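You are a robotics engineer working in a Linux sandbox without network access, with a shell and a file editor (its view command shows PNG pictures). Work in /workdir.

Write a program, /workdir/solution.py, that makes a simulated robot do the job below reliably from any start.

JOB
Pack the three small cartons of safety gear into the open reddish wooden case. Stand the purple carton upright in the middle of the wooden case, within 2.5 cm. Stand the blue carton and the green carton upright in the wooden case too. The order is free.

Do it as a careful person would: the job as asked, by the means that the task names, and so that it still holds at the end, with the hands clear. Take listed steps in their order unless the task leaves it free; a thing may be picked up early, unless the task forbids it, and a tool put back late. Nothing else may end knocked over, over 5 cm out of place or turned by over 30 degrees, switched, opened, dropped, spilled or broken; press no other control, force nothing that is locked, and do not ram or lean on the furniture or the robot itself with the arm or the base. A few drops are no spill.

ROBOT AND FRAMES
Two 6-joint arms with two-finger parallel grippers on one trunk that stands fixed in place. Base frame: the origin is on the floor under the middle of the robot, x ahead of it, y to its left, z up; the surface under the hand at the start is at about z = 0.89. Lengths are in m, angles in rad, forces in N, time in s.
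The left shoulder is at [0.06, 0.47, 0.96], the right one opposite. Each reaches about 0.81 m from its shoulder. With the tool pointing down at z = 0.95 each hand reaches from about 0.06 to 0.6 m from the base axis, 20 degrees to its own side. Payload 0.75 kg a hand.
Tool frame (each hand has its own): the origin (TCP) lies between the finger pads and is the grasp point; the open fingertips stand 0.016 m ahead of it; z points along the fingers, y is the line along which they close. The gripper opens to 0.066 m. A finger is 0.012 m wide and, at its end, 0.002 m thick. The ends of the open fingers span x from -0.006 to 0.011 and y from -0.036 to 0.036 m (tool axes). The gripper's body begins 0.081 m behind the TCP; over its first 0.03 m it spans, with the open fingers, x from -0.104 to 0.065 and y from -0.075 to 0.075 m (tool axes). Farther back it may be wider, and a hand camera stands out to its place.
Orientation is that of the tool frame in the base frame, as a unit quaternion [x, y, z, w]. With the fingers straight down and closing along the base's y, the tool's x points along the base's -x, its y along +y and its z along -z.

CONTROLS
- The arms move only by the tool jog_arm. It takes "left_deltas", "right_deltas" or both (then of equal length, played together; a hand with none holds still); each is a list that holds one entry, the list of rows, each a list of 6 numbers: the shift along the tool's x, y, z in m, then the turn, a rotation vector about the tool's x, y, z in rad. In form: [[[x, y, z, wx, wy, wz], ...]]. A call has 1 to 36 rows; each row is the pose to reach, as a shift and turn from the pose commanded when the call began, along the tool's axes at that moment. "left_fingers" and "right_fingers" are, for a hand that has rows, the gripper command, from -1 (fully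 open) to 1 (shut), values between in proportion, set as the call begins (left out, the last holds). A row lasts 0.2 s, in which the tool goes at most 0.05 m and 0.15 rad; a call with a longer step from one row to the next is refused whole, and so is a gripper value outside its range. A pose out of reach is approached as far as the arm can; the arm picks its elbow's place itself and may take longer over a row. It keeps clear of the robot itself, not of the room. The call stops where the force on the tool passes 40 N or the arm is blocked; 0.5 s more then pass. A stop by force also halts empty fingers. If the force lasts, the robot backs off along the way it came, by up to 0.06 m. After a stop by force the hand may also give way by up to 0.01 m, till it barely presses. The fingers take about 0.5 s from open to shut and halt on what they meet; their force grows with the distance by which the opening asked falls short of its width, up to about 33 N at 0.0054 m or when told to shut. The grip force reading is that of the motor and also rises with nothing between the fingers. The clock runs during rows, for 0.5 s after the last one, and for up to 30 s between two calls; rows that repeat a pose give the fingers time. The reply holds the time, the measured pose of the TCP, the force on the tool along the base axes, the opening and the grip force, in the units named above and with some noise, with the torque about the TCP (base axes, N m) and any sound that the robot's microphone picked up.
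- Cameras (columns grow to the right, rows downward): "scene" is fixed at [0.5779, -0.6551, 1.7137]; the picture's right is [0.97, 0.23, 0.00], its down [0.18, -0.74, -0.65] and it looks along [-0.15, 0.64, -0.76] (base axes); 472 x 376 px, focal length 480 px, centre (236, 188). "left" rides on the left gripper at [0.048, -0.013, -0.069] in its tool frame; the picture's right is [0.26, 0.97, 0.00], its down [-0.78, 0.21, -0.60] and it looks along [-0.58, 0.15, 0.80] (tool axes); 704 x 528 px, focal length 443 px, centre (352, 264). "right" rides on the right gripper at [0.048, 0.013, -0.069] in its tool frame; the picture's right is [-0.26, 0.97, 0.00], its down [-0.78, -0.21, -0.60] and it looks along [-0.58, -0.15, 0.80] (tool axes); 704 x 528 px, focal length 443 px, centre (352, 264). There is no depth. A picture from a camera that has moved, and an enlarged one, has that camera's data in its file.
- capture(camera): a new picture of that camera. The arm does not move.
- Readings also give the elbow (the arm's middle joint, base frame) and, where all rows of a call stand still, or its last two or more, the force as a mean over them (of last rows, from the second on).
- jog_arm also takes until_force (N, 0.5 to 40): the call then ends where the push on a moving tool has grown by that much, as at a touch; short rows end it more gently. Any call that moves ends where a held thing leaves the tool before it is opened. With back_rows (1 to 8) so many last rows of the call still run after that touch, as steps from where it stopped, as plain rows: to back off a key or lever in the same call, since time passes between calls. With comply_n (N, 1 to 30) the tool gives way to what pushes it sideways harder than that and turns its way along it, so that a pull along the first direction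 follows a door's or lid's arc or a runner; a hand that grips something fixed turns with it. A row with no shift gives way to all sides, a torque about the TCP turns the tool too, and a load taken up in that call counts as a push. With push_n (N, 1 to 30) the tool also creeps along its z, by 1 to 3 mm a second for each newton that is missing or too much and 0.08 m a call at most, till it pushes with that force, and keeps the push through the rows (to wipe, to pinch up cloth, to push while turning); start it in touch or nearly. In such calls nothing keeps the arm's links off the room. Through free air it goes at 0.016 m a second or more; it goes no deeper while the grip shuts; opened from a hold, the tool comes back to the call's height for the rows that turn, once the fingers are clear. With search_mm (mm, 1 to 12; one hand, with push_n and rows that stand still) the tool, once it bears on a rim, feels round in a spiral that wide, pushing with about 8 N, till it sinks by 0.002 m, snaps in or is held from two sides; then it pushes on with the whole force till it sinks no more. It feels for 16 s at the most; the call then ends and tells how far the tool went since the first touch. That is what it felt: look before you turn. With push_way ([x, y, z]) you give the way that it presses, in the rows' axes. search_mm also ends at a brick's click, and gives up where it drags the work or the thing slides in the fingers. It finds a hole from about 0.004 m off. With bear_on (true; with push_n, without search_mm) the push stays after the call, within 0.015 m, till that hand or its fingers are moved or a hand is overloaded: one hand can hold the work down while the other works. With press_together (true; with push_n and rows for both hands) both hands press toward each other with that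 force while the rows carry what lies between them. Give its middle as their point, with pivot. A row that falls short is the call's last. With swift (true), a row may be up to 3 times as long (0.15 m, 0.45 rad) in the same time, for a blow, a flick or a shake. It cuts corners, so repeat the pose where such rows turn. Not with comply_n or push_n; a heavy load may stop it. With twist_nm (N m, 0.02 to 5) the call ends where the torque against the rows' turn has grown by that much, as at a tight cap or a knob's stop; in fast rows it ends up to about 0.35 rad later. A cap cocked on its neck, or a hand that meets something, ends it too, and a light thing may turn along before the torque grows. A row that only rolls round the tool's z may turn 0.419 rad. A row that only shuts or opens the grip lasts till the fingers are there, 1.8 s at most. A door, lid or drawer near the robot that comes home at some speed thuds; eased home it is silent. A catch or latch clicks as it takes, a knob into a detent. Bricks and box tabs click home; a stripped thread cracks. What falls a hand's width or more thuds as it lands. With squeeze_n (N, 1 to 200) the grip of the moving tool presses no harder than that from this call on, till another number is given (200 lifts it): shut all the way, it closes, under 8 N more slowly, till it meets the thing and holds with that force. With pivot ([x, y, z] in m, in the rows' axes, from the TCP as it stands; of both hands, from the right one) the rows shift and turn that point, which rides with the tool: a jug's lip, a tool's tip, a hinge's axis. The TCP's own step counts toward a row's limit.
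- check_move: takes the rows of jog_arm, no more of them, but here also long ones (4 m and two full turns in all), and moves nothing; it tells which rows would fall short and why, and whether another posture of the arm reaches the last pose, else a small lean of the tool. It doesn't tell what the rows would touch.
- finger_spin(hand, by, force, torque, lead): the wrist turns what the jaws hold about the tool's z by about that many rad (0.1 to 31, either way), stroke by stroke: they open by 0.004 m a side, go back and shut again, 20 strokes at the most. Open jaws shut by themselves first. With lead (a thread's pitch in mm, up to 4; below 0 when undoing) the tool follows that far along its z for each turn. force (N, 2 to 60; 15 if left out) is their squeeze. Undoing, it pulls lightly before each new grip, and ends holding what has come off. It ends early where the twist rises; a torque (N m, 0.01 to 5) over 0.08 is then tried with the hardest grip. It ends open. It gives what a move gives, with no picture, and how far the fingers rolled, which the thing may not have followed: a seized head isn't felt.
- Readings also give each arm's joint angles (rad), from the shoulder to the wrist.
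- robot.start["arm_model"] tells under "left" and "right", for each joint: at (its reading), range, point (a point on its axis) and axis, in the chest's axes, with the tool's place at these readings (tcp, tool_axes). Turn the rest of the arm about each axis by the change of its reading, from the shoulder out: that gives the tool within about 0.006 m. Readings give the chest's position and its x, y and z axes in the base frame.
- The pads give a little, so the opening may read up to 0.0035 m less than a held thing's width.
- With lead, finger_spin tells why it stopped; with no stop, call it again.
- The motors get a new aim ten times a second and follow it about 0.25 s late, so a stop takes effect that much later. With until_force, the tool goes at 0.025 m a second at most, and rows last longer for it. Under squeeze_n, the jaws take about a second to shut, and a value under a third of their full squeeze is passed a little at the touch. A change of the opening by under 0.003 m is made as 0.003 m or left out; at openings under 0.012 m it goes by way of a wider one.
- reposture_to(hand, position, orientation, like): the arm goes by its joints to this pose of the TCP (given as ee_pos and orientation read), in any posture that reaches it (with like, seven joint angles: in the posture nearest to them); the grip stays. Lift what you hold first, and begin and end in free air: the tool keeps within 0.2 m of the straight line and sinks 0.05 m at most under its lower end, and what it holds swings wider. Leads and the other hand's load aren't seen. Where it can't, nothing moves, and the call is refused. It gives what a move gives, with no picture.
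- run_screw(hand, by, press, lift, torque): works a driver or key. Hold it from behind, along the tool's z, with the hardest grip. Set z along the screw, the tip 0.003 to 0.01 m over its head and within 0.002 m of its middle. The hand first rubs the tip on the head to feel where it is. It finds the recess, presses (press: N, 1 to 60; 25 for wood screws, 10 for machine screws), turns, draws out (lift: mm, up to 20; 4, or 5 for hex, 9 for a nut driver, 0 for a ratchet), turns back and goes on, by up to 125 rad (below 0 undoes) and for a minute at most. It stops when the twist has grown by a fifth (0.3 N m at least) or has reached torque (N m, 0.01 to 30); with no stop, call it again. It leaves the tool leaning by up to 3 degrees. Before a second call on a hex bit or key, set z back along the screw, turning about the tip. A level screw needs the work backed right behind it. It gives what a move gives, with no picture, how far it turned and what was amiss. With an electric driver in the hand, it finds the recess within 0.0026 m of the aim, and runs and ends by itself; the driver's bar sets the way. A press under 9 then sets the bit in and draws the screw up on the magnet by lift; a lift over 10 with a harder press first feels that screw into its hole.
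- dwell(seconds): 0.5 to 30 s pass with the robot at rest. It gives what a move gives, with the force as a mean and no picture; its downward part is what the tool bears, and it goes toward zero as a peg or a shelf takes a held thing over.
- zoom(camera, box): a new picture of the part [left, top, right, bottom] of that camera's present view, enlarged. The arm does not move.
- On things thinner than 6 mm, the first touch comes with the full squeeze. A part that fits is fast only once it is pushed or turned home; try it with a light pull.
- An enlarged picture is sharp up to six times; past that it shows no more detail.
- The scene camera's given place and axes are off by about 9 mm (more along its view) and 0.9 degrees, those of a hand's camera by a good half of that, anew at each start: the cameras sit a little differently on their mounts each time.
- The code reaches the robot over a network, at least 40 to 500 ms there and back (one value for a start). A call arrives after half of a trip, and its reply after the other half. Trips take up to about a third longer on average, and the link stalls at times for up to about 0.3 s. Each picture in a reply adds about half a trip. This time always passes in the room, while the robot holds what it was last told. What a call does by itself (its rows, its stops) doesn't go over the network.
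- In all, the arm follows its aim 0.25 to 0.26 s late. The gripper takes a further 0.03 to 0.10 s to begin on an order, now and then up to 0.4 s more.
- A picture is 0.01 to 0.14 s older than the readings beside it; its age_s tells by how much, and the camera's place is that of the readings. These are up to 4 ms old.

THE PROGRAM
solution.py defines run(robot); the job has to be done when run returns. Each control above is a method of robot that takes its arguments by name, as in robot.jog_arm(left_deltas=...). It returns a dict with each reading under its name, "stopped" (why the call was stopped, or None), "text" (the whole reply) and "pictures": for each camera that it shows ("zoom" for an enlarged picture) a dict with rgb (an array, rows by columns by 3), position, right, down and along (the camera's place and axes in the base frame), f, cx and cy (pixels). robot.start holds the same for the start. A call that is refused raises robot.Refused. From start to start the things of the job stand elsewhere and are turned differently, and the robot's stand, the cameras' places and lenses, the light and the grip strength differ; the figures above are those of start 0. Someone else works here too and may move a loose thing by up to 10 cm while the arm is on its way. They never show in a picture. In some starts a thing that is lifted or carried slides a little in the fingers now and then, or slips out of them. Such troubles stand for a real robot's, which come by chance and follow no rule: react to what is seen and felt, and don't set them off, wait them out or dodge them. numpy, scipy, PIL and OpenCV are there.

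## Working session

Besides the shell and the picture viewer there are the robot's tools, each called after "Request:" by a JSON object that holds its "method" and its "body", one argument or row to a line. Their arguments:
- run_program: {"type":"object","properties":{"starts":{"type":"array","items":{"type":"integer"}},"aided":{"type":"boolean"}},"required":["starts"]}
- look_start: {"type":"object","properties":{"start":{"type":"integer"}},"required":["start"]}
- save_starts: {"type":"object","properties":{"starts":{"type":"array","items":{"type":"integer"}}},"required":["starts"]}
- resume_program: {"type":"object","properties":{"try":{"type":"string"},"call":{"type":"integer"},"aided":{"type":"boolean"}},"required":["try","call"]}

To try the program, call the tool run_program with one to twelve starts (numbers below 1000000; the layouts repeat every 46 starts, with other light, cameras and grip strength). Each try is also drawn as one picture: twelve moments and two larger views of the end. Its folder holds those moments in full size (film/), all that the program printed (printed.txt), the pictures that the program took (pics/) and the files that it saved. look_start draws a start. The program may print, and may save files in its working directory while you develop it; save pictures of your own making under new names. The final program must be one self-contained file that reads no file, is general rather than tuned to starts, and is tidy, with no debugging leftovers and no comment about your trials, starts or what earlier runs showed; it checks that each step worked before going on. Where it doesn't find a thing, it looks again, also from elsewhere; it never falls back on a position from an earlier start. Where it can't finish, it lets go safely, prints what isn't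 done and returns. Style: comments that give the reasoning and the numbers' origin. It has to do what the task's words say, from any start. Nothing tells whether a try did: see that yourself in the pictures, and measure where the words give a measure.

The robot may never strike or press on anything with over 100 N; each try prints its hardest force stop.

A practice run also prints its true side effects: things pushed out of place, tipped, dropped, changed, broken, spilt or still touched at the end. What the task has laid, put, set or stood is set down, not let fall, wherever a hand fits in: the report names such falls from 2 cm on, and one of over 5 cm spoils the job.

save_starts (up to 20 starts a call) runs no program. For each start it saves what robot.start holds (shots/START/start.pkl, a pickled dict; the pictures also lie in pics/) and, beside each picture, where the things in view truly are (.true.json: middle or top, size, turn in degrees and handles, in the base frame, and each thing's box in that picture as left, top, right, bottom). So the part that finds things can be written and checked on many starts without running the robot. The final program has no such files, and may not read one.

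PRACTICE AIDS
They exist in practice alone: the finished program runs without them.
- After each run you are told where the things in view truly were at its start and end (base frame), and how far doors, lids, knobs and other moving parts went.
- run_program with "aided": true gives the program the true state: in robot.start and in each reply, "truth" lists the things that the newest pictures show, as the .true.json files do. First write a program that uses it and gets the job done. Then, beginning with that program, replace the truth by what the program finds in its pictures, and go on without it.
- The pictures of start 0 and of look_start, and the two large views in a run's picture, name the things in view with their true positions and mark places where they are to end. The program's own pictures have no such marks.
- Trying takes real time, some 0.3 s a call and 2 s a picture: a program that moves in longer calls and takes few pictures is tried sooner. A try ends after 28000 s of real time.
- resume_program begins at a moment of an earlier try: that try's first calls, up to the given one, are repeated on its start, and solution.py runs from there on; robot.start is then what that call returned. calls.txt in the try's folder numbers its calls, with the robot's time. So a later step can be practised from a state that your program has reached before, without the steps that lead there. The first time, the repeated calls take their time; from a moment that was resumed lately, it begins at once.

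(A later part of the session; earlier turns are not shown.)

```bash
cd /workdir && cat src/4_plan.py
```

```text
# ------------------------------------------------------------------------------ planning
# Costs are in one rough unit of risk: 1 is a gap of 15 mm, about three times the error
# that is left of a hand's place; beyond HOPELESS a move is not made.

HOPELESS = 60
DETOUR = 7              # setting a carton down on the way, to take it anew
MIDDLE = 0.025          # the job's tolerance for the purple carton

Grip = namedtuple("Grip", "hand pose cost")     # pose: the hand in the upright carton's frame
Move = namedtuple("Move", "name grip source target")

# Straight down and central is the safest grip. What counts most is the room for a slide: how
# far the fingertips reach down from the carton's top. The deepest grip leaves 15 mm between
# the carton and the gripper's body. Leaning the hand adds up to 0.19 of reach, but lowers
# the camera towards the rim, which only a shallower grip makes up for.
GRIPS = [Grip(hand, hand_pose([-back, 0, CARTON[2] / 2 - depth], 0, lean * DEG),
              (lean / 50) ** 2 + back / 0.02 + np.exp(4 - (depth + 0.016 * np.cos(lean * DEG)) / SLIDE))
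         for hand in SIDE for lean in (0, 15, 30, 40, 50, 60, 75)
         for depth in (0.052, 0.046, 0.04, 0.033, 0.026, 0.018) for back in (0, 0.015)]

# Grips from above, on the middle of a carton that lies on its narrow side.
LYING_GRIPS = [Grip(hand, inv(POSTURES[1]) @ hand_pose(np.zeros(3), heading, lean * DEG), (lean / 50) ** 2)
               for hand in SIDE for heading in (0, np.pi) for lean in (-20, 0, 20, 40)]

# The carton's outline in plan, as balls at a height that meets both walls and cartons.
FOOTPRINT = np.array([(x, 0, -0.02, 0.02) for x in (-0.0175, 0, 0.0175)]
                     + [(x, y, -0.02, 0) for x in (-0.0375, 0.0375) for y in (-0.02, 0.02)])


def parked(hand, facing=None):
    """Near its own shoulder, out of the other arm's way, with the camera on the work."""
    place = np.array([0.28, 0.38 * SIDE[hand], 1.15])
    x, y, _ = ([0.55, 0, RIM] if facing is None else facing) - place
    return hand_pose(place, np.arctan2(y, x), 35 * DEG)


def gaps(points, name, pose):
    """Distance from points to a carton or to the case's walls; below zero inside them."""
    local = np.abs(apply(inv(pose), points))
    if name == "case":
        ring = (local[..., :2] - (CASE[:2] - WALL) / 2).max(-1)
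        out = np.stack([np.abs(ring) - WALL / 2, local[..., 2] - CASE[2] / 2], -1)
    else:
        out = local - CARTON / 2
    return norm(np.maximum(out, 0), axis=-1) + np.minimum(out.max(-1), 0)


def risk(gap):
    return np.exp(np.minimum((0.015 - gap) / 0.005, 20))


def room_round(cartons, name, pose):
    """Distance from cartons at these poses to a thing, taken at their corners and mid-edges."""
    return gaps(apply(cartons, np.r_[EDGE_FROM, (EDGE_FROM + EDGE_TO) / 2] * CARTON), name, pose).min(-1)


def strain(hand, tool):
    """Cost of a pose for the arm, which needs room for corrections and for the way up."""
    room = np.minimum(*(joint_room(inverse(hand, shift([0, 0, up]) @ tool)) for up in (0, 0.04)))
    apart = norm(tool[..., :3, 3] - parked(OTHER[hand])[:3, 3], axis=-1)
    return (np.exp((norm(wrist_of(hand, tool), axis=-1) - REACH + 0.006) / 0.004)
            + 6 * np.exp(-room / (4 * DEG)) + np.exp((0.24 - apart) / 0.015))


class Stances:
    """The cost of each grip on a carton at each spot. Taking it there and leaving it there
    are the same movement, so one table serves for both."""

    def __init__(self, spots, grips, extra=0):
        self.spots = spots
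        hand = gripper_balls(0.056)
        self.radii = np.r_[hand[:, 3], FOOTPRINT[:, 3], FOOTPRINT[:, 3]]
        self.plain = np.full((len(spots), len(grips)), np.inf)
        balls = []
        for k, grip in enumerate(grips):
            tool = spots @ grip.pose
            cost = strain(grip.hand, tool) + extra
            fine = cost < HOPELESS
            body, foot = apply(tool[fine], hand[:, :3]), apply(spots[fine], FOOTPRINT[:, :3])
            self.plain[fine, k] = cost[fine] + risk((body[..., 2] - hand[:, 3]).min(-1) - BENCH)
            # At the end of its reach the hand leans as it rises, and the carton's base swings out.
            high = shift([0, 0, CARTON[2]]) @ tool[fine]
            base = apply(inv(grip.pose), np.array([[0, 0, -CARTON[2] / 2]]))
            swung = apply(within_reach(grip.hand, high), base) - apply(high, base)
            balls.append(np.concatenate([body, foot, foot + swung], 1))
        self.balls = np.concatenate(balls)
        self.risks = {}

    def costs(self, obstacles):
        table = self.plain.T.copy()
        fine = np.isfinite(table)
        for name, pose in obstacles.items():
            key = name == "case", pose.tobytes()
            if key not in self.risks:
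                self.risks[key] = risk((gaps(self.balls, name, pose) - self.radii).min(-1))
            table[fine] += self.risks[key]
        return table.T


def spots_at(places, frame, height, count):
    """Upright cartons at these places of a frame, each at so many headings."""
    yaws = turn("z", np.arange(count) * 2 * np.pi / count)
    spots = (frame @ shift(np.c_[places, np.zeros(len(places))])[:, None] @ yaws).reshape(-1, 4, 4)
    spots[:, 2, 3] = height + CARTON[2] / 2
    return spots


def goal_stances(name, case, grips):
    if name == "purple":
        # Where the middle is hard to reach, half of the tolerance may be spent.
        ring = np.arange(8) * np.pi / 4
        places = np.r_[[[0, 0]], np.c_[np.cos(ring), np.sin(ring)] * MIDDLE / 2]
        return Stances(spots_at(places, case, FLOOR, 24), grips, np.repeat([0] + [5] * 8, 24))
    # The others go along the walls, 6 to 30 mm from them, and leave the middle free.
    grid = itertools.product(np.arange(-6, 7) * 0.01, np.arange(-10, 11) * 0.01)
    spots = spots_at([place for place in grid if norm(place) > 0.058], case, FLOOR, 24)
    corners = apply(inv(case) @ spots, EDGE_FROM * CARTON)[..., :2]
    room = (CASE[:2] / 2 - WALL - np.abs(corners)).min((1, 2))
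    return Stances(spots[(room > 0.006) & (room < 0.03)], grips)


def bench_stances(case, places, grips):
    """Spots for a stop on the way: where cartons stand or stood, and between there and the case."""
    corners = apply(case, EDGE_FROM * CASE)[:, :2]
    hull = cv2.convexHull(np.array([*places, *corners], np.float32))
    grid = itertools.product(np.arange(0.2, 0.8, 0.035), np.arange(-0.6, 0.6, 0.035))
    places = [place for place in [*places, *grid]
              if cv2.pointPolygonTest(hull, tuple(map(float, place)), True) > -0.001
              and not in_case(case, [*place, BENCH])]
    return Stances(spots_at(places, np.eye(4), BENCH, 12), grips)


def bearable(other_move):
    """What righting a fallen carton may cost. With little room, the others are cleared away first."""
    return 2 * DETOUR if other_move else HOPELESS


class Planner:
    """Searches the orders and a few spots for each carton, since one that stands in the
    case may bar the hand's way to the next, and one on the bench the way to its neighbour."""

    def __init__(self, world, places, failures):
        self.poses, self.places, self.failures = world.standing(), places, failures
        self.middles = {name: world.pose(name)[:3, 3] for name in world.known()}
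        self.held = next((name for name in CARTONS if world.holder[name]), None)
        self.grips, self.price = GRIPS, np.array([grip.cost for grip in GRIPS])
        if self.held:
            # The grip that a hand has is one more in the tables, but not one to choose.
            self.grips = GRIPS + [Grip(world.holder[self.held], inv(world.local(self.held)), 0)]
            self.price = np.r_[self.price, np.inf]
        self.sources = {name: Stances(pose @ HALF_TURNS, self.grips)
                        for name, pose in self.poses.items() if name != "case"}
        middle, sides = (goal_stances(name, self.poses["case"], self.grips) for name in CARTONS[:2])
        self.goals = {"purple": middle, "blue": sides, "green": sides}

    def bench(self):
        places = sum(self.places.values(), [self.poses[name][:2, 3] for name in self.sources])
        return bench_stances(self.poses["case"], places, self.grips)

    def carry(self, name):
        """A short way to a stop gives the carton less time to slip."""
        return norm(self.bench.spots[:, :3, 3] - self.middles[name], axis=1, keepdims=True) / 0.2

    def grudge(self, name):
        """Each move that went wrong makes its arm and lean dearer, so that others get tried."""
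        failed = [move.grip for move in self.failures if move.name == name]
        return np.array([sum(grip.hand == other.hand and abs(lean_of(grip.pose) - lean_of(other.pose)) < 0.1
                             for other in failed) for grip in self.grips])

    def options(self, name, poses):
        """Up to eight (cost, first move, final spot), the spots some way apart."""
        others = {other: pose for other, pose in poses.items() if other != name}
        if name == self.held:
            take = np.where(np.isinf(self.price), 0, np.inf)[None]
        else:
            take = self.sources[name].costs(others) + self.price + self.grudge(name)
        leave = self.goals[name].costs(others) + self.grudge(name)
        total = leave + take.min(0)
        # A further stop for the same carton is dearer, since the last one did not help, but
        # never so dear that the carton is given up.
        stop, detour = None, DETOUR * np.clip(len(self.places[name]), 1, 2) ** 2
        if total.min() > detour + 3:
            bench = self.bench.costs({other: pose for other, pose in others.items()
                                      if pose is self.poses.get(other)})
            first = bench + take.min(0) + detour + self.carry(name)
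            # The second grip may come from either end: six of the twelve headings further on.
            turned = np.roll(bench.reshape(-1, 12, len(self.grips)), 6, 1).reshape(bench.shape)
            both = first.min(1)[:, None] + np.minimum(bench, turned) + self.price
            if (both + leave.min(0)).min() < total.min():
                stop = (both + leave.min(0)).min(1).argmin()
                total = leave + both[stop]
        spots, found = self.goals[name].spots, []
        while len(found) < 8 and total.min() < np.inf:
            spot, k = np.unravel_index(total.argmin(), total.shape)
            cost, target = total[spot, k], spots[spot]
            if stop is not None:
                k, target = first[stop].argmin(), self.bench.spots[stop]
            source = None if name == self.held else self.sources[name].spots[take[:, k].argmin()]
            found.append((cost, Move(name, self.grips[k], source, target), spots[spot]))
            total[norm(spots[:, :2, 3] - spots[spot, :2, 3], axis=1) < 0.025] = np.inf
        return found

    def search(self, poses, todo, limit=np.inf):
        """(cost, first move) of the cheapest way to pack these cartons for under the limit.
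        A carton that cannot be packed counts as hopeless, and the others still go in."""
        best = min(HOPELESS * len(todo), limit), None
        names = [self.held] if self.held in todo else todo
        choices = [option for name in names for option in self.options(name, poses)]
        for cost, move, final in sorted(choices, key=lambda option: option[0]):
            if cost < min(best[0], HOPELESS):
                rest = [name for name in todo if name != move.name]
                cost += self.search({**poses, move.name: final}, rest, best[0] - cost)[0]
                if cost < best[0] - 1e-6:
                    best = cost, move
        return best

    def relay(self, name, limit):
        """Only a hand that comes from the top's end can stand a lying carton up. Where no arm
        gets there, the carton is taken from above and laid down a better way round."""
        others = {other: pose for other, pose in self.poses.items() if other != name}
        spots = shift([0, 0, (CARTON[0] - CARTON[2]) / 2]) @ self.bench.spots @ POSTURES[1]
        stand = self.bench.costs(others).min(0) + self.price
        onward = (Stances(spots, self.grips).costs(others) + stand).min(1)
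        onward += sum(risk(room_round(spots, other, pose)) for other, pose in others.items())
        grips = self.grips[-1:] if self.held else LYING_GRIPS
        total = Stances(spots, grips).costs(others) + onward[:, None] + self.carry(name)
        if self.held:
            return Move(name, grips[0], None, spots[total.argmin()]) if total.min() < limit else None
        take = Stances(self.sources[name].spots, grips).costs(others) + [grip.cost for grip in grips]
        total += take.min(0)
        if total.min() > min((self.sources[name].costs(others) + stand).min() - DETOUR, limit):
            return None
        spot, k = np.unravel_index(total.argmin(), total.shape)
        return Move(name, grips[k], self.sources[name].spots[take[:, k].argmin()], spots[spot])

    def first_move(self, todo):
        """The next move; a held carton that has no way into the case goes back on the bench."""
        move = self.search(self.poses, todo)[1]
        if not self.held:
            for name in todo:
                if abs(self.poses[name][2, 0]) > 0.9:
                    move = self.relay(name, bearable(move)) or move
        elif not move:
            costs = (self.bench.costs(self.poses) + 5 * self.carry(self.held))[:, -1]
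            move = self.relay(self.held, min(costs.min() - DETOUR, HOPELESS))
            if not move and costs.min() < HOPELESS:
                move = Move(self.held, self.grips[-1], None, self.bench.spots[costs.argmin()])
        return move


# A carton that lies flat offers the jaws no side that fits, so it is rolled onto its narrow
# side. A roll's way is the hand's poses: beside the carton, against it, seven that turn it,
# and off it again. Its motion is the carton's poses.
Roll = namedtuple("Roll", "name hand way motion cost")
FINGERTIPS = shift([0.0027, 0, 0.0164])     # the point between them


def rolls(name, pose, others, end):
    """One fingertip pushes against the carton's side, the other presses on its top. With the
    far lower edge on the bench that makes three points, which need little friction to hold."""
    width, thickness, _ = CARTON
    slant = 17 * DEG        # puts the lower fingertip halfway down the side
    tips = shift([0, width - JAWS / 2 * np.cos(slant), thickness - JAWS / 2 * np.sin(slant)]) @ turn("x", -slant)
    edge = (shift(pose[:3, 3]) @ turn("z", np.arctan2(pose[1, 2], pose[0, 2])) @ end
            @ shift([0, -width / 2, -thickness / 2]))
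    # The carton balances at 62 degrees, and from 72 it sinks onto its side by itself. It is
    # pushed along a little all the while, so that the lower fingertip stays in touch.
    turning = shift(np.linspace([0, -0.008, 0], [0, -0.014, 0], 7)) @ turn("x", np.linspace(0, 72 * DEG, 7))
    frames = np.array([shift([0, 0.01, 0.005]), shift([0, -0.008, 0.005]), *turning,
                       shift([0, -0.015, 0.02]) @ turning[-1]])
    ways = np.array([edge @ frames @ tips @ hand_pose(np.zeros(3), heading, lean * DEG) @ inv(FINGERTIPS)
                     for heading in (0, np.pi) for lean in (-30, -15, 0, 15, 30, 45)])
    motion = (edge @ shift(np.linspace([0, 0, 0], [0, -0.012, 0], 7)) @ turn("x", np.linspace(0, 90 * DEG, 7))
              @ inv(edge) @ pose)
    balls = gripper_balls(JAWS)
    body = apply(ways, balls[:, :3])
    # The bench's edge is 0.2 ahead of the robot.
    costs = risk((body[..., 2] - balls[:, 3]).min((1, 2)) - edge[2, 3]) + risk(motion[-1, 0, 3] - 0.26)
    for other, place in others.items():
        costs += risk((gaps(body, other, place) - balls[:, 3]).min((1, 2)))
        # The carton may already touch a thing: only the room that it loses counts.
        room = room_round(motion, other, place)
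        costs += risk(room[1:].min() + max(0.015 - room[0], 0))
    # Close to its shoulder an arm is too stiff to press evenly.
    stiff = {hand: np.exp((0.38 - norm((pose[:3, 3] - SHOULDER[hand])[:2])) / 0.05) for hand in SIDE}
    return [Roll(name, hand, way, motion, cost) for hand in SIDE
            for way, cost in zip(ways, costs + strain(hand, ways).max(1) + stiff[hand])]


def plan_roll(name, pose, others):
    """The safest arm, side and lean for the roll."""
    return min((roll for end in HALF_TURNS for roll in rolls(name, pose, others, end)), key=lambda roll: roll.cost)
```

```bash
cd /workdir && cat src/5_arm.py; cat dev/mk.sh dev/mkx.sh
```

```text
# -------------------------------------------------------------------------------- moving

CLEAR = FLOOR + CARTON[2] + 0.025               # all that moves sideways stays above this
BRISK, CAREFUL, GENTLE = 0.035, 0.02, 0.008     # m a row of 0.2 s; turns go at 3.5 rad per m
SQUEEZE = 20                                    # N: well under the full 33, which would crush a carton
PRESS = 5                                       # N on a fingertip: a third of what pierces the card


class Setback(Exception):
    """A step did not work out as planned; the job goes on from what is then seen."""


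def column(pose, start, end):
    """Poses straight over this one, from one height above it to another."""
    count = 2 + int(abs(end - start) / 0.005)
    return shift(np.linspace([0, 0, start], [0, 0, end], count)) @ pose


def between(start, end, steps=20):
    """Poses in a straight line from one to another close by."""
    return start @ to_pose(np.linspace(0, to_step(inv(start) @ end), steps + 1))


def swing(hand, start, end):
    """Poses that take the wrist round the shoulder. The heading is counted from the arm's own
    direction, so that the wrist never winds up to its stop."""
    def measures(pose):
        wrist = wrist_of(hand, pose)
        waist = np.arctan2(wrist[1], wrist[0])
        return [waist, norm(wrist[:2]), pose[2, 3], wrap(yaw_of(pose) - waist), lean_of(pose),
                np.arcsin(pose[2, 1])]

    def poses_with(lean):
        poses = hand_pose(np.zeros(3), waist + heading, lean, bank)
        poses[:, :3, 3] = SHOULDER[hand] + HAND * poses[:, :3, 2]
        poses[:, :2, 3] += np.c_[out * np.cos(waist), out * np.sin(waist)]
        poses[:, 2, 3] = height
        return poses

    waist, out, height, heading, lean, bank = np.linspace(measures(start), measures(end), 60).T
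    # The rolls cannot follow through a stretched wrist, so the fingers dip under the forearm's
    # line, on a parabola that nowhere comes nearer to it than 20 degrees.
    forearm = np.pi - inverse(hand, poses_with(lean))[:, 1:3].sum(1)
    poses = poses_with(np.minimum(lean, forearm - 20 * DEG + heading ** 2 / (40 * DEG)))
    # Nor can the wrist bend beyond its stop at 125 degrees.
    q = inverse(hand, poses)
    bent = q[:, 4] > 115 * DEG
    q[:, 4] = 115 * DEG
    return np.where(bent[:, None, None], forward(hand, q), poses)


def distance(one, other):
    """How far apart two poses are, a turn counted by how far it swings the hand's body."""
    step = to_step(inv(one) @ other)
    return np.maximum(norm(step[..., :3], axis=-1), norm(step[..., 3:], axis=-1) / 3.5)


def lag(hand, q, way):
    """How far the joints come to rest off their aim, after going each this way (1 or -1):
    the sag under the arm's weight, less the friction. Both were fitted to the readings; in
    the shoulder they grow with how far out the wrist is."""
    out = norm(wrist_of(hand, forward(hand, q))[:2])
    sag = np.array([0, 4.5 * out - 0.7, 0.4, 0, 0, 0])
    friction = np.array([0.14, 1.3 * out + 0.6, 0.35, 0.1, 0.17, 0.2])
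    return (sag - way * friction) * DEG


class Arm:
    """Takes a hand to true poses, making up for the joints' errors and their lag."""

    def __init__(self, robot, world, hand):
        self.robot, self.world, self.hand = robot, world, hand
        self.aim = forward(hand, world.joints[hand])    # rows count from the commanded pose
        self.lost = True                                # that pose is known only roughly
        self.way = np.ones(6)                           # the way that each joint last went
        self.trim = np.zeros((2, 6))                    # this arm's own further lag, either way

    def pose(self):
        return self.world.tool(self.hand)

    def load(self):
        return next((name for name in CARTONS if self.world.holder[name] == self.hand), None)

    def command(self, control, **arguments):
        try:
            reply = control(**arguments)
        except self.robot.Refused as refusal:
            raise Setback(f"the {self.hand} arm refused a move: {refusal}") from None
        self.world.read(reply)
        if reply["stopped"] or "out of reach" in reply["text"]:
            self.aim, self.lost = forward(self.hand, self.world.joints[self.hand]), True
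            raise Setback(f"the {self.hand} arm was {reply['stopped'] or 'unable to reach a pose'}")

    def jog(self, aims, **options):
        rows = to_step(inv(self.aim) @ np.array(aims)).tolist()
        self.command(self.robot.jog_arm, **{self.hand + "_deltas": [rows]}, **options)
        self.aim = aims[-1]

    def joints_for(self, poses):
        """The readings at which the hand truly is at these poses."""
        return inverse(self.hand, poses) - self.world.block(("joints", self.hand))

    def take_aim(self, pose):
        """Command a pose close by outright, so that the rows' origin is known exactly."""
        goal, side = self.joints_for(within_reach(self.hand, pose)), -SIDE[self.hand]
        aim = forward(self.hand, goal - lag(self.hand, goal, 0))
        self.command(self.robot.reposture_to, hand=self.hand, position=aim[:3, 3].tolist(),
                     orientation=Rotation.from_matrix(aim[:3, :3]).as_quat().tolist(),
                     like=np.insert(goal * [side, 1, 1, side, 1, side], 2, 0).tolist())
        self.aim, self.lost = aim, False

    def follow(self, poses, pace, learn=True):
        """Go through these poses at this pace and, in free air, learn from the miss."""
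        poses = within_reach(self.hand, poses)
        along = np.cumsum(distance(np.r_[self.pose()[None], poses[:-1]], poses))
        marks = np.linspace(0, along[-1], 1 + int(np.ceil(along[-1] / pace + 1e-6)))[1:]
        goals = self.joints_for(poses[np.searchsorted(along, marks - 1e-9)])
        reached, aims = self.world.joints[self.hand], [self.aim]
        for goal in goals:
            moving = np.abs(goal - reached) > 0.1 * DEG
            self.way = np.where(moving, np.sign(goal - reached), self.way)
            reached = np.where(moving, goal, reached)
            ways = np.array([self.way < 0, self.way > 0])
            aim = forward(self.hand, goal - lag(self.hand, goal, self.way) - (ways * self.trim).sum(0))
            # 0.04 stays within a row's limits of 0.05 m and 0.15 rad.
            count = 1 + int(distance(aims[-1], aim) / 0.04)
            aims += list(between(aims[-1], aim, count)[1:])
        # Twenty rows turn by less than half a turn, which a rotation vector can hold.
        for part in np.array_split(aims[1:], 1 + (len(aims) - 2) // 20):
            self.jog(part)
        if learn and not self.lost:
            # A degree at most, so that a hand that is held back pushes with a few N only.
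            miss = self.world.joints[self.hand] - goals[-1]
            self.trim = np.clip(self.trim + 0.8 * ways * miss, -DEG, DEG)

    def settle(self, pose, within=0.003):
        pose = within_reach(self.hand, pose)
        for _ in range(4):
            if distance(self.pose(), pose) < within:
                return
            self.follow(pose[None], CAREFUL)
        if distance(self.pose(), pose) > within + 0.006:
            raise Setback(f"the {self.hand} hand does not get to its place")

    def lack(self, poses):
        """How much higher the hand and its load must be, to pass over the standing things."""
        balls = gripper_balls(JAWS)
        lowest = (apply(poses, balls[:, :3])[..., 2] - balls[:, 3]).min(-1)
        if self.load():
            carton = poses @ self.world.local(self.load())
            doubt = min(2 * self.world.hang_sigma(self.load()), 3 * SLIDE)
            lowest = np.minimum(lowest, carton[..., 2, 3] - half_height(carton) - doubt)
        return np.maximum(CLEAR - lowest, 0)

    def hoist(self, poses):
        return shift(self.lack(poses)[..., None] * [0, 0, 1]) @ poses

    def rise(self):
        for _ in range(3):
            if self.lack(self.pose()) < 0.008:
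                return
            self.follow(column(self.pose(), 0, self.lack(self.pose())), CAREFUL)
        raise Setback(f"the {self.hand} hand does not get clear")

    def travel(self, pose):
        """Up, and over everything to this pose or to the clear height above it."""
        self.rise()
        end = within_reach(self.hand, self.hoist(pose))
        way = self.hoist(swing(self.hand, self.pose(), end))
        if self.lost:
            self.take_aim(way[0])
        if distance(self.pose(), end) > 0.01:
            self.follow(way, CAREFUL if self.load() else BRISK)

    def lower(self, pose):
        """Straight down to a pose, after lining up over it."""
        height = self.pose()[2, 3] - pose[2, 3]
        self.settle(shift([0, 0, height]) @ pose, 0.004)
        self.follow(column(pose, height, 0), GENTLE, learn=False)
        if self.pose()[2, 3] > pose[2, 3] + 0.018:
            raise Setback(f"the {self.hand} hand has met something on its way down")

    def touch_down(self, pose):
        """Step down until the hand stays behind, near this pose's height. The force reading is
        mostly friction, while the soft arm presses with only about 1 N for each mm held back."""
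        level = self.pose()[2, 3] - pose[2, 3]
        while level > -0.025:
            before, level = self.pose()[2, 3], level - 0.007
            self.follow(shift([[0, 0, level]]) @ pose, GENTLE, learn=False)
            height = self.pose()[2, 3] - pose[2, 3]
            # A carton that slides up in the fingers lets the hand sink on, but further behind
            # than the joints' friction alone would leave it.
            stalled = before - self.pose()[2, 3] < 0.003
            if height - level > (0.005 if stalled else 0.009):
                return height
        return -np.inf

    def ride(self, poses):
        """Go through these poses with a fingertip bearing on a carton. Each aim lies a little
        under the height at which the hand was last held, which keeps the press even."""
        # The joints are springs, so the hand gives way with the square of its reach: by the
        # readings 0.7 mm for each N at 0.35 and 2.4 mm at 0.63. Under 5 mm, friction rules.
        reach = norm((self.pose()[:3, 3] - SHOULDER[self.hand])[:2])
        depth = max(PRESS * 0.006 * reach ** 2, 0.005)
        for start, end in zip(poses, poses[1:]):
            height = self.pose()[2, 3] - start[2, 3]
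            if abs(height) > 0.018:
                raise Setback(f"the {self.hand} hand does not bear on the carton as it should")
            self.follow(shift([0, 0, height - depth]) @ between(start, end), GENTLE, learn=False)

    def fingers(self, opening, squeeze=SQUEEZE):
        """Open to a width; zero shuts the fingers as far as the gentle squeeze lets them."""
        self.jog([self.aim] * 3, squeeze_n=squeeze, **{self.hand + "_fingers": 1 - 2 * opening / JAWS})

    def gripping(self):
        """The pads give up to 0.0035 and a soft carton as much again, so the opening reads less."""
        return -0.008 < self.world.opening[self.hand] - CARTON[1] < 0.003
#!/bin/bash
# core.py: the clean program; solution.py: with "dbg", plus the practice logging
cd /workdir; cat src/[0-9]_*.py > dev/core.py
if [ "$1" = dbg ]; then cat dev/core.py dev/dbg.py $2 > solution.py; elif [ "$1" = clean ]; then cp dev/core.py solution.py; fi
#!/bin/bash
cd /workdir; cat src/[0-9]_*.py > dev/core.py; cat dev/core.py dev/dbg.py dev/exp0.py $1 > solution.py; python -c "import ast;ast.parse(open('/workdir/solution.py').read())"
```

```bash
cd /workdir && cat src/6_job.py
```

```text
# ------------------------------------------------------------------------------- the job

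def vantage(point, heading, lean):
    """Hand pose, well above the cartons, that has a point in the part of the picture
    which the fingers leave free: about 22 degrees ahead of the fingers' direction."""
    pose = hand_pose([*point[:2], CLEAR + 0.045], heading, lean)
    eye = apply(pose, np.array([[0.048, 0, -0.069]]))[0]
    back = (eye[2] - point[2]) * np.tan(lean + 22 * DEG) - norm(eye[:2] - point[:2])
    return shift(-back * np.array([np.cos(heading), np.sin(heading), 0])) @ pose


class Job:
    def __init__(self, robot):
        self.robot = robot
        self.world = World(robot.start)
        self.arms = {hand: Arm(robot, self.world, hand) for hand in SIDE}
        self.frame = Picture(robot.start["pictures"]["scene"])
        self.places = {name: [] for name in CARTONS}    # where each has stood on the bench
        self.origin = None                              # the pose from which the last was taken
        self.failures = []                              # the moves that have ended in a setback
        self.rolls = 0                                  # how often a flat carton was tried
        for camera in ("scene", *SIDE):
            self.world.observe(camera, robot.start["pictures"][camera])

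    # ---- looking

    def look(self, camera):
        return self.world.observe(camera, self.robot.capture(camera=camera)["pictures"][camera])

    def look_closely(self, points, margin):
        """Enlarge the part of the scene picture round these points."""
        seen = apply(inv(self.world.camera("scene")), np.array(points))
        pixels, pad = self.frame.project(seen), margin * self.frame.f / seen[:, 2:]
        size = [self.frame.width, self.frame.height]
        low, high = np.clip((pixels - pad).min(0), 0, size), np.clip((pixels + pad).max(0), 0, size)
        if (high - low).min() < 30:
            return []
        reply = self.robot.zoom(camera="scene", box=[int(edge) for edge in (*low, *high)])
        return self.world.observe("scene", reply["pictures"]["zoom"])

    def look_around(self):
        """The scene camera on all things, with room for one that has been moved by 0.1."""
        if len(self.world.known()) < len(THINGS):
            return self.look("scene")
        return self.look_closely([self.world.pose(name)[:3, 3] for name in THINGS], 0.17)

    def confirm(self, name, seen):
        if self.world.missing():
            raise Setback("a thing is gone from its place")
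        if name not in seen:
            self.world.doubt(name)
            raise Setback(f"the {name} one is not to be seen where it was")

    def park(self, hand, facing=None):
        arm, pose = self.arms[hand], parked(hand, facing)
        if distance(arm.pose(), pose) > 0.03:
            arm.travel(pose)
        if not arm.load() and self.world.opening[hand] < JAWS - 0.002:
            arm.fingers(JAWS)

    def survey(self):
        """Look from both parked hands and the scene, then from ever more places over the
        bench, until every thing that is not in a hand has been seen, and of a fallen carton
        also which end is its top."""
        world, seen = self.world, []

        def unseen():
            return world.missing() + [name for name in world.standing() if name not in seen]

        def wanted():
            return unseen() + [name for name in world.fallen() if not world.votes[name]]

        for hand in SIDE:
            if not self.arms[hand].load():
                self.park(hand)
        seen += self.look("left") + self.look("right") + self.look_around()
        for y in (0, 0.3, -0.3):
            if unseen():
                seen += self.look_closely([[0.3, y, RIM], [0.7, y, RIM]], 0.17)
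        for hand, side in SIDE.items():
            if not wanted() or self.arms[hand].load():
                continue
            self.park(OTHER[hand])
            spots = [world.pose(name)[:2, 3] for name in wanted() if name in world.known()]
            spots += [(x, y * side) for x, y in ((0.4, 0.15), (0.35, -0.05), (0.65, 0.05), (0.65, 0.3), (0.4, 0.4))]
            for x, y in spots:
                if wanted() and y * side > -0.15:
                    out = [x, y] - SHOULDER[hand][:2]
                    lean = np.clip(2 * (norm(out) - 0.45), 0, 0.6)
                    self.arms[hand].travel(vantage(np.array([x, y, RIM]), np.arctan2(out[1], out[0]), lean))
                    seen += self.look(hand)
            self.park(hand)
        for name in unseen():
            world.forget(name)
            world.misses[name] += 1
        if world.missing():
            raise Setback("not found: " + ", ".join(world.missing()))

    # ---- judging

    def packed(self, name, tolerance=MIDDLE):
        poses = self.world.standing()
        if name not in poses or "case" not in poses:
            return False
        return (poses[name][2, 2] > 0.95 and in_case(poses["case"], poses[name][:3, 3])
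                and (name != "purple" or norm((poses[name] - poses["case"])[:2, 3]) < tolerance))

    def todo(self):
        # The pictures are good to a few mm, so the purple carton is put right from 7 mm short
        # of the tolerance on.
        return [name for name in CARTONS if name in self.world.known() and not self.packed(name, MIDDLE - 0.007)]

    def cost(self, name, grip, spot):
        return Stances(spot[None], [grip]).costs(self.world.standing(but=name))[0, 0]

    def opening_for(self, name, tool):
        """The widest opening that leaves as much room outside the fingers as between them."""
        for opening in (JAWS, 0.060, 0.055, 0.050):
            balls = gripper_balls(opening)[:12]
            if all(gaps(apply(tool, balls[:, :3]), other, pose).min() > (opening - CARTON[1]) / 2
                   for other, pose in self.world.standing(but=name).items()):
                break
        return opening

    # ---- handling

    def fetch(self, move):
        """Take a carton. It is looked at from above, then over it, then between the fingers,
        since the estimate sharpens on the way and someone may move it meanwhile."""
        name, grip, world = move.name, move.grip, self.world
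        arm = self.arms[grip.hand]
        allowed = self.cost(name, grip, move.source) * 1.5 + 4

        def grasp():
            if world.missing():
                raise Setback("a thing is gone from its place")
            world.face(name, move.source)
            if self.cost(name, grip, world.pose(name)) > allowed:
                raise Setback(f"the way to the {name} carton is not as planned")
            return world.pose(name) @ grip.pose

        self.park(OTHER[grip.hand])
        tool = grasp()
        arm.travel(vantage(move.source[:3, 3], yaw_of(tool), lean_of(tool) / 3))
        arm.fingers(JAWS)
        self.confirm(name, self.look_around() + self.look(grip.hand))
        for _ in range(3):
            tool = grasp()
            arm.travel(tool)
            seen = self.look_around() + self.look(grip.hand)
            if distance(tool, grasp()) < 0.01:
                break
        else:
            raise Setback(f"the {name} carton's place stays uncertain")
        # From higher up, the camera of a leaning hand looks past the carton.
        arm.lower(shift([0, 0, CARTON[2] / 2 - grip.pose[2, 3] + 0.035]) @ grasp())
        self.confirm(name, seen + self.look(grip.hand))
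        if distance(tool, grasp()) > 0.02:
            raise Setback(f"the {name} carton is not under the fingers")
        tool = grasp()
        arm.fingers(self.opening_for(name, tool))
        arm.lower(tool)
        self.look(grip.hand)
        if distance(tool, grasp()) > 0.015:
            raise Setback(f"the {name} carton is not between the fingers")
        arm.settle(grasp(), 0.004)
        arm.fingers(0)
        if not arm.gripping():
            raise Setback(f"the fingers did not get the {name} carton")
        self.origin = world.pose(name)
        on_bench = not in_case(world.pose("case"), self.origin[:3, 3])
        if on_bench:
            self.places[name].append(self.origin[:2, 3])
        world.hold(name, grip.hand)
        arm.rise()
        self.check_hold(arm)
        held = Grip(grip.hand, inv(world.local(name)), 0)
        slid = norm((held.pose - grip.pose)[:3, 3])
        if on_bench and slid > 0.015:
            print(f"The {name} carton has slid by {slid:.3f} m; it is set down to be taken anew.")
            # It may hang by the very fingertips, so it goes straight back down if there is room.
            if self.cost(name, held, self.origin) < allowed + DETOUR:
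                self.set_down(arm, self.origin @ held.pose)
            else:
                self.step([])

    def check_hold(self, arm):
        """Whether the carton is still in the fingers, and how it now sits in them; its own
        hand's camera comes last, being too close to see it whole. Returns what was seen."""
        name, watcher = arm.load(), OTHER[arm.hand]
        self.world.allow_slide(name)
        seen = self.look(watcher) + self.look_around() + self.look(arm.hand)
        if self.world.hang_sigma(name) > 0.006:
            middle = self.world.pose(name)[:3, 3]
            self.park(watcher, facing=middle)
            seen += self.look(watcher) + self.look_closely([middle], 0.12)
        if not arm.gripping():
            raise Setback(f"the {name} carton has left the fingers")
        if self.world.missing():
            raise Setback("a thing is gone from its place")
        return seen

    def deliver(self, move):
        """Stand the held carton on its spot, which goes with the case as that is seen anew."""
        name, world = move.name, self.world
        arm = self.arms[move.grip.hand]
        allowed = min(self.cost(name, move.grip, move.target), HOPELESS) * 1.5 + 4
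        in_frame = inv(world.pose("case")) @ move.target
        packing = in_case(world.pose("case"), move.target[:3, 3])

        def release():
            spot = move.target
            if packing:
                world.face("case", move.target @ inv(in_frame))
                spot = world.pose("case") @ in_frame
            grip = Grip(arm.hand, inv(world.local(name)), 0)
            if self.cost(name, grip, spot) > allowed:
                raise Setback(f"the way to the {name} carton's spot is not as planned")
            return spot @ grip.pose

        for _ in range(4):
            tool = release()
            arm.travel(tool)
            self.confirm("case", self.check_hold(arm))
            if distance(tool, release()) < 0.015:
                break
        else:
            raise Setback(f"the {name} carton's spot stays uncertain")
        arm.lower(shift([0, 0, 0.025]) @ release())
        self.check_hold(arm)
        if norm((tool - release())[:2, 3]) > 0.02:
            raise Setback(f"the {name} carton is not over its spot")
        self.set_down(arm, release())
        arm.travel(vantage(world.pose(name)[:3, 3], yaw_of(arm.pose()), lean_of(arm.pose()) / 2))
        self.confirm(name, self.look_around() + self.look(arm.hand))

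    def set_down(self, arm, tool):
        """Lower the hand to about this pose, and let go only once the carton is felt to stand."""
        name = arm.load()
        arm.lower(shift([0, 0, 0.012]) @ tool)
        height = arm.touch_down(tool)
        if abs(height) > 0.02 or not arm.gripping():
            raise Setback(f"the {name} carton does not meet the ground where it should")
        pose = self.world.pose(name)
        arm.follow(shift([[0, 0, height - 0.002]]) @ tool, GENTLE, learn=False)     # press no more
        arm.fingers(self.opening_for(name, arm.pose()))
        self.world.rest(name, pose, RESTING * [0.15, 0.15, 1, 1, 1, 0.15])

    def put_back(self):
        """Put a held carton back where it came from; returns whether there was one."""
        for arm in self.arms.values():
            if arm.load():
                tool = self.origin @ inv(self.world.local(arm.load()))
                arm.travel(tool)
                self.set_down(arm, tool)
                return True
        return False

    def roll(self, roll):
        """Roll a flat carton onto its narrow side. The planned way goes along with the estimate."""
        name, world, arm = roll.name, self.world, self.arms[roll.hand]

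        def drift():
            if world.missing() or distance(world.pose(name), roll.motion[0]) > 0.015:
                raise Setback(f"the {name} carton does not lie as planned")
            return world.pose(name) @ inv(roll.motion[0])

        print(f"The {name} carton lies flat; it is rolled onto its narrow side.")
        self.rolls += 1
        self.park(OTHER[arm.hand])
        first = roll.way[0]
        arm.travel(vantage(roll.motion[0, :3, 3], yaw_of(first), lean_of(first) / 3))
        arm.fingers(JAWS)
        self.confirm(name, self.look_around() + self.look(arm.hand))
        arm.travel(drift() @ first)
        arm.lower(shift([0, 0, 0.03]) @ drift() @ first)
        self.look(arm.hand)
        way = drift() @ roll.way
        arm.lower(way[0])
        arm.settle(way[0], 0.002)
        world.forget(name)      # only a fresh search will tell how it comes to lie
        arm.follow(between(*way[:2]), GENTLE, learn=False)
        arm.ride([way[2]] * 4)
        arm.fingers(JAWS - 0.008, squeeze=2)        # just keeps the fingertips in touch
        arm.ride(way[2:-1])
        arm.follow(way[-1:], GENTLE, learn=False)
        self.get_clear()
        self.survey()

    def get_clear(self):
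        """Raise both hands over the things; a hand that has lost its carton opens first."""
        for arm in self.arms.values():
            if arm.load() and not arm.gripping():
                self.world.forget(arm.load())
            if not arm.load() and self.world.opening[arm.hand] < 0.048:
                arm.fingers(0.055)
            arm.rise()

    def step(self, todo):
        """Make the next move of the plan; returns whether there was one."""
        world = self.world
        if "case" not in world.known():
            return False
        move = Planner(world, self.places, self.failures).first_move(todo)
        for name in world.fallen():
            if abs(world.pose(name)[2, 1]) > 0.9 and not any(world.holder.values()) and self.rolls < 6:
                roll = plan_roll(name, world.pose(name), world.standing(but=name))
                if roll.cost < bearable(move):
                    self.roll(roll)
                    return True
        if not move:
            return self.put_back()
        try:
            (self.deliver if world.holder[move.name] else self.fetch)(move)
        except Setback:
            self.failures.append(move)
            raise
        return True

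    def pack(self):
        """Six steps do the job, eight with a stop on the way; the rest are for setbacks. Only
        a look from the parked hands says that the job is done, or that nothing more can be."""
        unsure = True
        for _ in range(40):
            try:
                self.get_clear()
                if unsure:
                    self.survey()
                moved = self.step(self.todo())
                if unsure and not moved:
                    return
                unsure = not moved
            except Setback as setback:
                print("Trying anew:", setback)
                unsure = True

    def withdraw(self):
        """Leave nothing in the hands, and take both away."""
        for _ in range(3):
            try:
                self.get_clear()
                self.put_back()
                for hand in SIDE:
                    self.park(hand)
                return
            except Setback as setback:
                print("Trying anew:", setback)


def run(robot):
    job = Job(robot)
    job.pack()
    job.withdraw()
    left_over = [name for name in CARTONS if not job.packed(name)]
    print("Not done: " + ", ".join(left_over) + " not packed." if left_over else "All cartons are packed.")
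```

Request:
{"method": "resume_program", "body": {
  "try": "047_start2",
  "call": 98
}}

```text
start 2: the program ran to its end; ended at 133 s after 0 calls; force stops 0; side effects: box nitrile gloves is still touched; picture: runs/056_start2/film.png
truly, at the start (base frame, m): box of mask filters middle [0.353, 0.04, 0.94], turned 90.0 degrees; cherry box top [0.595, 0.016, 0.9], turned -159.0 degrees; box of nitrile gloves middle [0.484, -0.228, 0.94], turned -160.0 degrees; box of lens wipes middle [0.41, 0.06, 0.94], turned 90.0 degrees; cherry box middle [0.595, 0.016, 0.925], turned -159.0 degrees
truly, at the end (base frame, m): box of mask filters middle [0.598, 0.017, 0.95], turned -69.0 degrees; cherry box top [0.595, 0.016, 0.9], turned -159.0 degrees; box of nitrile gloves middle [0.485, -0.229, 0.94], turned -160.0 degrees; box of lens wipes middle [0.412, 0.06, 0.94], turned 92.0 degrees; cherry box middle [0.595, 0.016, 0.925], turned -159.0 degrees; sanding blank middle [0.59, 0.51, 0.905], turned 70.0 degrees
```

```bash
cd /workdir && sed -n 94,108p runs/047_start2/calls.txt | cut -c1-260; grep -n -E "^#?(9[5-9]|10[0-6])\b" runs/047_start2/printed.txt | cut -c1-260 | head -30; ls runs/047_start2; cat dev/dbg.py | head -80; cat dev/exp0.py
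```

```text
94 126.7 s capture
95 128.4 s jog_arm
96 130.8 s jog_arm
97 130.9 s capture
98 132.5 s jog_arm
99 134.9 s jog_arm
100 135.0 s capture
101 135.4 s zoom
102 135.8 s capture
103 139.0 s jog_arm
104 142.4 s jog_arm
105 142.6 s capture
106 143.0 s zoom
107 143.3 s capture
108 147.2 s jog_arm
1:#100 DANGLES left blue [-38.  -0.  61.]
2:#102 The blue carton has slid by 0.049 m; it is set down to be taken anew.
calls.txt
film
film.png
log.pkl
pics
printed.txt
solution.py
trace.txt


# ================================================================ practice logging (not final)
import pickle, time, traceback
np.set_printoptions(precision=1, suppress=True, linewidth=200)
NAMES = {'box of mask filters': 'purple', 'box of nitrile gloves': 'blue', 'box of lens wipes': 'green', 'cherry box': 'case'}
LOG, TRUTH, CALLS = [], {}, [0]
import builtins
_F = open('trace.txt', 'w')


def print(*a, **k):
    t = ' '.join(map(str, a)); _F.write(t + '\n'); _F.flush()
    if not t.startswith(('#', 'PLAN', '   STOPPED')): builtins.print('#%d' % CALLS[0], t)


class Spy:
    def __init__(s, robot):
        s.r = robot; s.start = robot.start; s.Refused = robot.Refused; s.note(robot.start); LOG.append(('start', {}, robot.start))
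    def note(s, r):
        if r.get('truth'):
            TRUTH.clear()
            for x in r['truth']:
                if x['name'] in NAMES and 'centre' in x: TRUTH[NAMES[x['name']]] = x
    def __getattr__(s, k):
        def call(**kw):
            r = getattr(s.r, k)(**kw); s.note(r); CALLS[0] += 1
            LOG.append((k, kw, r))
            if r.get('stopped'): print('   STOPPED', r['stopped'])
            return r
        return call


def _wrap(cls, name, after):
    old = getattr(cls, name)
    def new(self, *a, **k):
        t0 = time.process_time(); out = old(self, *a, **k); after(self, out, time.process_time() - t0, *a, **k); return out
    setattr(cls, name, new)


def _obs(W, seen, dt, cam, shot):
    o = []
    for n in W.known():
        P = W.pose(n); tag = n[0].upper() if n in seen else n[0]
        if W.holder[n]:
            L = inv(W.local(n)); tag += '*[%.0f,%.0f,l%.0f]' % (L[0, 3] * 1e3, (0.05 - L[2, 3]) * 1e3, np.degrees(np.arcsin(L[0, 2]))); tag += '?' * int(W.hang_sigma(n) > .006)
        if n in TRUTH:
            x = TRUTH[n]; d = (P[:3, 3] - x['centre']) * 1e3
            tag += '(%.0f,%.0f,%.0f;%.0f)' % (*d, (np.degrees(yaw_of(P)) - x.get('yaw', 0) + 90) % 180 - 90)
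        else: tag += '<%.0f,%.0f,%.0f>' % tuple(P[:3, 3] * 1e3)
        if abs(P[2, 2]) < .9: tag += 'LYING'
        o.append(tag)
    print('#%d look %s: %s  cal %s %.1fs' % (CALLS[0], cam, ' '.join(o), ''.join(h[0] for h in SIDE if W.calibrated[h]), dt))


def _fol(A, out, dt, poses, pace, learn=True):
    T = within_reach(A.hand, poses[-1]); P = A.pose(); r = LOG[-1][2]
    print('#%d   %s t%.0f n%d to %s miss %s %.1fdeg F%s open %.1f q4 %.0f%s' % (CALLS[0], A.hand[0], r['t'], len(poses), (T[:3, 3] * 1e3).round().astype(int), (P - T)[:3, 3] * 1e3,
          norm(to_step(inv(T) @ P)[3:]) / DEG, np.round(r[A.hand + '_ft_force']).astype(int), A.world.opening[A.hand] * 1e3, A.world.joints[A.hand][4] / DEG, '' if learn else ' nl'))


def _fin(A, out, dt, opening, **k):
    r = LOG[-1][2]; print('#%d   %s t%.0f fingers %.0f -> %.1f force %.1f' % (CALLS[0], A.hand[0], r['t'], opening * 1e3, r[A.hand + '_opening'] * 1e3, r[A.hand + '_grip_force']))


def _plan(Pl, m, dt, todo):
    if m is None: print('PLAN none'); return
    g = m.grip; others = {k: v for k, v in Pl.poses.items() if k != m.name}
    c = [Stances(p[None], [g]).costs(others)[0, 0] if p is not None else 0 for p in (m.source, m.target)]; loc = (inv(Pl.poses['case']) @ m.target)[:2, 3]
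    print(f"PLAN {m.name} {g.hand} lean {np.degrees(np.arcsin(g.pose[0,2])):.0f} d{(0.05-g.pose[2,3])*1000:.0f} b{-g.pose[0,3]*1000:.0f} to ({loc[0]*1000:.0f},{loc[1]*1000:.0f}) cost {c[0]:.1f}/{c[1]:.1f} {dt:.1f}s")


_wrap(World, 'observe', _obs); _wrap(Arm, 'follow', _fol); _wrap(Arm, 'fingers', _fin); _wrap(Planner, 'first_move', _plan)
_run = run


def run(robot):
    try:
        _run(Spy(robot))
    except BaseException:


# ================================================================ experiment harness (not final)
def resume_job(robot):
    st = dict(robot.start); st['pictures'] = {c: robot.capture(camera=c)['pictures'][c] for c in ('scene', 'left', 'right')}
    robot.start = st
    for n in CARTONS: pass
    old = World.__init__
    def init(s, start):
        old(s, start)
        for n in CARTONS: s.lying[n] = 0.9
    World.__init__ = init
    job = Job(robot)
    return job


def truth_line(tag):
    r = LOG[-1][2]
    print(tag, [(NAMES[x['name']], x['centre'], x['yaw'], x['tilt']) for x in r.get('truth') or [] if x['name'] in NAMES and 'centre' in x and x.get('tilt', 0) > 2])
```

```bash
cd /workdir && grep -n -E "^#(9[3-9]|10[0-9]|11[0-2]) " runs/047_start2/trace.txt | cut -c1-240; ls runs/047_start2/pics | sed -n 1,200p | tr '\n' ' '
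```

```text
98:#93   r t127 n5 to [ 480 -226 1026] miss [ 0.6  1.9 -3.1] 0.4deg F[3 1 7] open 66.0 q4 39 nl
99:#94 look right: C(6,11,-1;1) p(5,11,-0;1) B(10,7,1;1) g(3,8,0;-1)  cal lr 0.2s
100:#95   r t128 fingers 66 -> 66.0 force 0.1
101:#96   r t131 n14 to [ 480 -226  958] miss [ 0.3 -0.8 -3.9] 0.4deg F[2 3 7] open 66.0 q4 27 nl
102:#97 look right: c(6,11,-1;1) p(5,11,-0;1) B(10,7,1;1) g(3,8,0;-1)  cal lr 0.2s
103:#98   r t132 fingers 0 -> 36.6 force 19.4
104:#99   r t135 n30 to [ 481 -228 1097] miss [ 1.9 -1.4  0.8] 0.3deg F[  0   2 -10] open 35.2 q4 53
106:#100 look left: C(6,11,-1;1) P(5,11,-0;1) B*[-38,-11,l61](10,7,-2;1) G(3,8,0;-1)  cal lr 0.2s
107:#101 look scene: C(6,11,-1;1) P(5,11,-0;1) B*[-38,-10,l61](10,6,-1;1) G(3,8,0;-1)  cal lr 0.2s
108:#102 look right: c(6,11,-1;1) P(5,11,-0;1) B*[-38,-10,l62](10,8,-1;1) g(3,8,0;-1)  cal lr 0.2s
111:#103   r t139 n13 to [ 483 -229 1157] miss [ 1.5 -0.4 -4.4] 0.6deg F[-15  -8 -11] open 35.1 q4 64
112:#104   r t142 n60 to [ 460 -204 1136] miss [ 0.2  1.6 -0.2] 0.8deg F[ -9 -13  -7] open 35.1 q4 87
113:#105 look left: C(6,11,-1;1) P(5,11,-0;1) B*[-37,-11,l61](9,8,-0;0) G(3,8,0;-1)  cal lr 0.2s
114:#106 look scene: C(6,11,-1;1) P(5,11,-0;1) B*[-37,-11,l61](9,7,0;-0) G(3,8,0;-1)  cal lr 0.2s
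115:#107 look right: c(6,11,-1;1) p(5,11,-0;1) B*[-38,-10,l61](10,7,1;-0) g(3,8,0;-1)  cal lr 0.1s
116:#108   r t147 n24 to [ 460 -204 1025] miss [-0.4  2.  -1.1] 0.4deg F[2 3 6] open 35.1 q4 78 nl
117:#109 look left: C(6,11,-1;1) P(5,11,-0;1) B*[-36,-13,l59](9,6,-1;-1) G(3,8,0;-1)  cal lr 0.2s
118:#110 look scene: C(6,11,-1;1) P(5,11,-0;1) B*[-36,-13,l60](9,6,-1;-1) G(3,8,0;-1)  cal lr 0.2s
119:#111 look right: c(6,11,-1;1) p(5,11,-0;1) B*[-37,-10,l61](9,7,0;-1) g(3,8,0;-0)  cal lr 0.1s
120:#112   r t149 n4 to [ 460 -204 1012] miss [0.5 1.4 0.1] 0.5deg F[1 3 5] open 35.1 q4 76 nl
000_left.json 000_left.png 000_right.json 000_right.png 000_scene.json 000_scene.png 006_left.json 006_left.png 007_right.json 007_right.png 008_zoom.json 008_zoom.png 012_zoom.json 012_zoom.png 013_right.json 013_right.png 015_zoom.json 015_zoom.png 016_right.json 016_right.png 019_right.json 019_right.png 022_right.json 022_right.png 026_left.json 026_left.png 027_zoom.json 027_zoom.png 028_right.json 028_right.png 032_left.json 032_left.png 033_zoom.json 033_zoom.png 034_right.json 034_right.png 038_left.json 038_left.png 039_zoom.json 039_zoom.png 040_right.json 040_right.png 051_zoom.json 051_zoom.png 052_right.json 052_right.png 058_zoom.json 058_zoom.png 059_left.json 059_left.png 061_zoom.json 061_zoom.png 062_left.json 062_left.png 064_left.json 064_left.png 069_left.json 069_left.png 073_right.json 073_right.png 074_zoom.json 074_zoom.png 075_left.json 075_left.png 078_right.json 078_right.png 079_zoom.json 079_zoom.png 080_left.json 080_left.png 084_right.json 084_right.png 085_zoom.json 085_zoom.png 086_left.json 086_left.png 098_zoom.json 098_zoom.png 099_left.json 099_left.png 104_zoom.json 104_zoom.png 105_right.json 105_right.png 107_zoom.json 107_zoom.png 108_right.json 108_right.png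 112_right.json 112_right.png 115_right.json 115_right.png 119_left.json 119_left.png 120_zoom.json 120_zoom.png 121_right.json 121_right.png 125_left.json 125_left.png 126_zoom.json 126_zoom.png 127_right.json 127_right.png 129_left.json 129_left.png 130_zoom.json 130_zoom.png 131_right.json 131_right.png 141_zoom.json 141_zoom.png 142_right.json 142_right.png 146_zoom.json 146_zoom.png 147_right.json 147_right.png 149_zoom.json 149_zoom.png 150_right.json 150_right.png 153_right.json 153_right.png 157_right.json 157_right.png 161_left.json 161_left.png 162_zoom.json 162_zoom.png 163_right.json 163_right.png 169_left.json 169_left.png 170_right.json 170_right.png 171_zoom.json 171_zoom.png 174_zoom.json 174_zoom.png 175_right.json 175_right.png 179_right.json 179_right.png 205_left.json 205_left.png 206_right.json 206_right.png 207_zoom.json 207_zoom.png 212_zoom.json 212_zoom.png 213_right.json 213_right.png 215_zoom.json 215_zoom.png 216_right.json 216_right.png 219_right.json 219_right.png 222_right.json 222_right.png 226_left.json 226_left.png 227_zoom.json 227_zoom.png 228_right.json 228_right.png 241_zoom.json 241_zoom.png 242_right.json 242_right.png 244_zoom.json 244_zoom.png 245_right.json 245_right.png 247_right.json 247_right.png 250_right.json 250_right.png 254_left.json 254_left.png 255_zoom.json 255_zoom.png 256_right.json 256_right.png 258_left.json 258_left.png 259_zoom.json 259_zoom.png 260_right.json 260_right.png 262_left.json 262_left.png 263_zoom.json 263_zoom.png 264_right.json 264_right.png 276_zoom.json 276_zoom.png 
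```

Request:
{"method": "resume_program", "body": {
  "try": "047_start2",
  "call": 99
}}

```text
start 2: the program ran to its end; ended at 135 s after 0 calls; force stops 0; side effects: box nitrile gloves is still touched; picture: runs/057_start2/film.png
truly, at the start (base frame, m): box of mask filters middle [0.353, 0.04, 0.94], turned 90.0 degrees; cherry box top [0.595, 0.016, 0.9], turned -159.0 degrees; box of nitrile gloves middle [0.484, -0.228, 0.94], turned -160.0 degrees; box of lens wipes middle [0.41, 0.06, 0.94], turned 90.0 degrees; cherry box middle [0.595, 0.016, 0.925], turned -159.0 degrees
truly, at the end (base frame, m): box of mask filters middle [0.598, 0.017, 0.95], turned -69.0 degrees; cherry box top [0.595, 0.016, 0.9], turned -159.0 degrees; box of nitrile gloves middle [0.487, -0.231, 1.084], turned -161.0 degrees; box of lens wipes middle [0.412, 0.06, 0.94], turned 92.0 degrees; cherry box middle [0.595, 0.016, 0.925], turned -159.0 degrees; sanding block middle [0.917, -0.238, 1.023], turned -2.0 degrees
```

Request:
{"method": "resume_program", "body": {
  "try": "047_start2",
  "call": 100
}}

```text
start 2: the program ran to its end; ended at 135 s after 0 calls; force stops 0; side effects: box nitrile gloves is still touched; picture: runs/058_start2/film.png
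truly, at the start (base frame, m): box of mask filters middle [0.353, 0.04, 0.94], turned 90.0 degrees; cherry box top [0.595, 0.016, 0.9], turned -159.0 degrees; box of nitrile gloves middle [0.484, -0.228, 0.94], turned -160.0 degrees; box of lens wipes middle [0.41, 0.06, 0.94], turned 90.0 degrees; cherry box middle [0.595, 0.016, 0.925], turned -159.0 degrees
truly, at the end (base frame, m): box of mask filters middle [0.598, 0.017, 0.95], turned -69.0 degrees; cherry box top [0.595, 0.016, 0.9], turned -159.0 degrees; box of nitrile gloves middle [0.487, -0.231, 1.084], turned -161.0 degrees; box of lens wipes middle [0.412, 0.06, 0.94], turned 92.0 degrees; cherry box middle [0.595, 0.016, 0.925], turned -159.0 degrees; sanding block middle [0.917, -0.238, 1.023], turned -2.0 degrees
```

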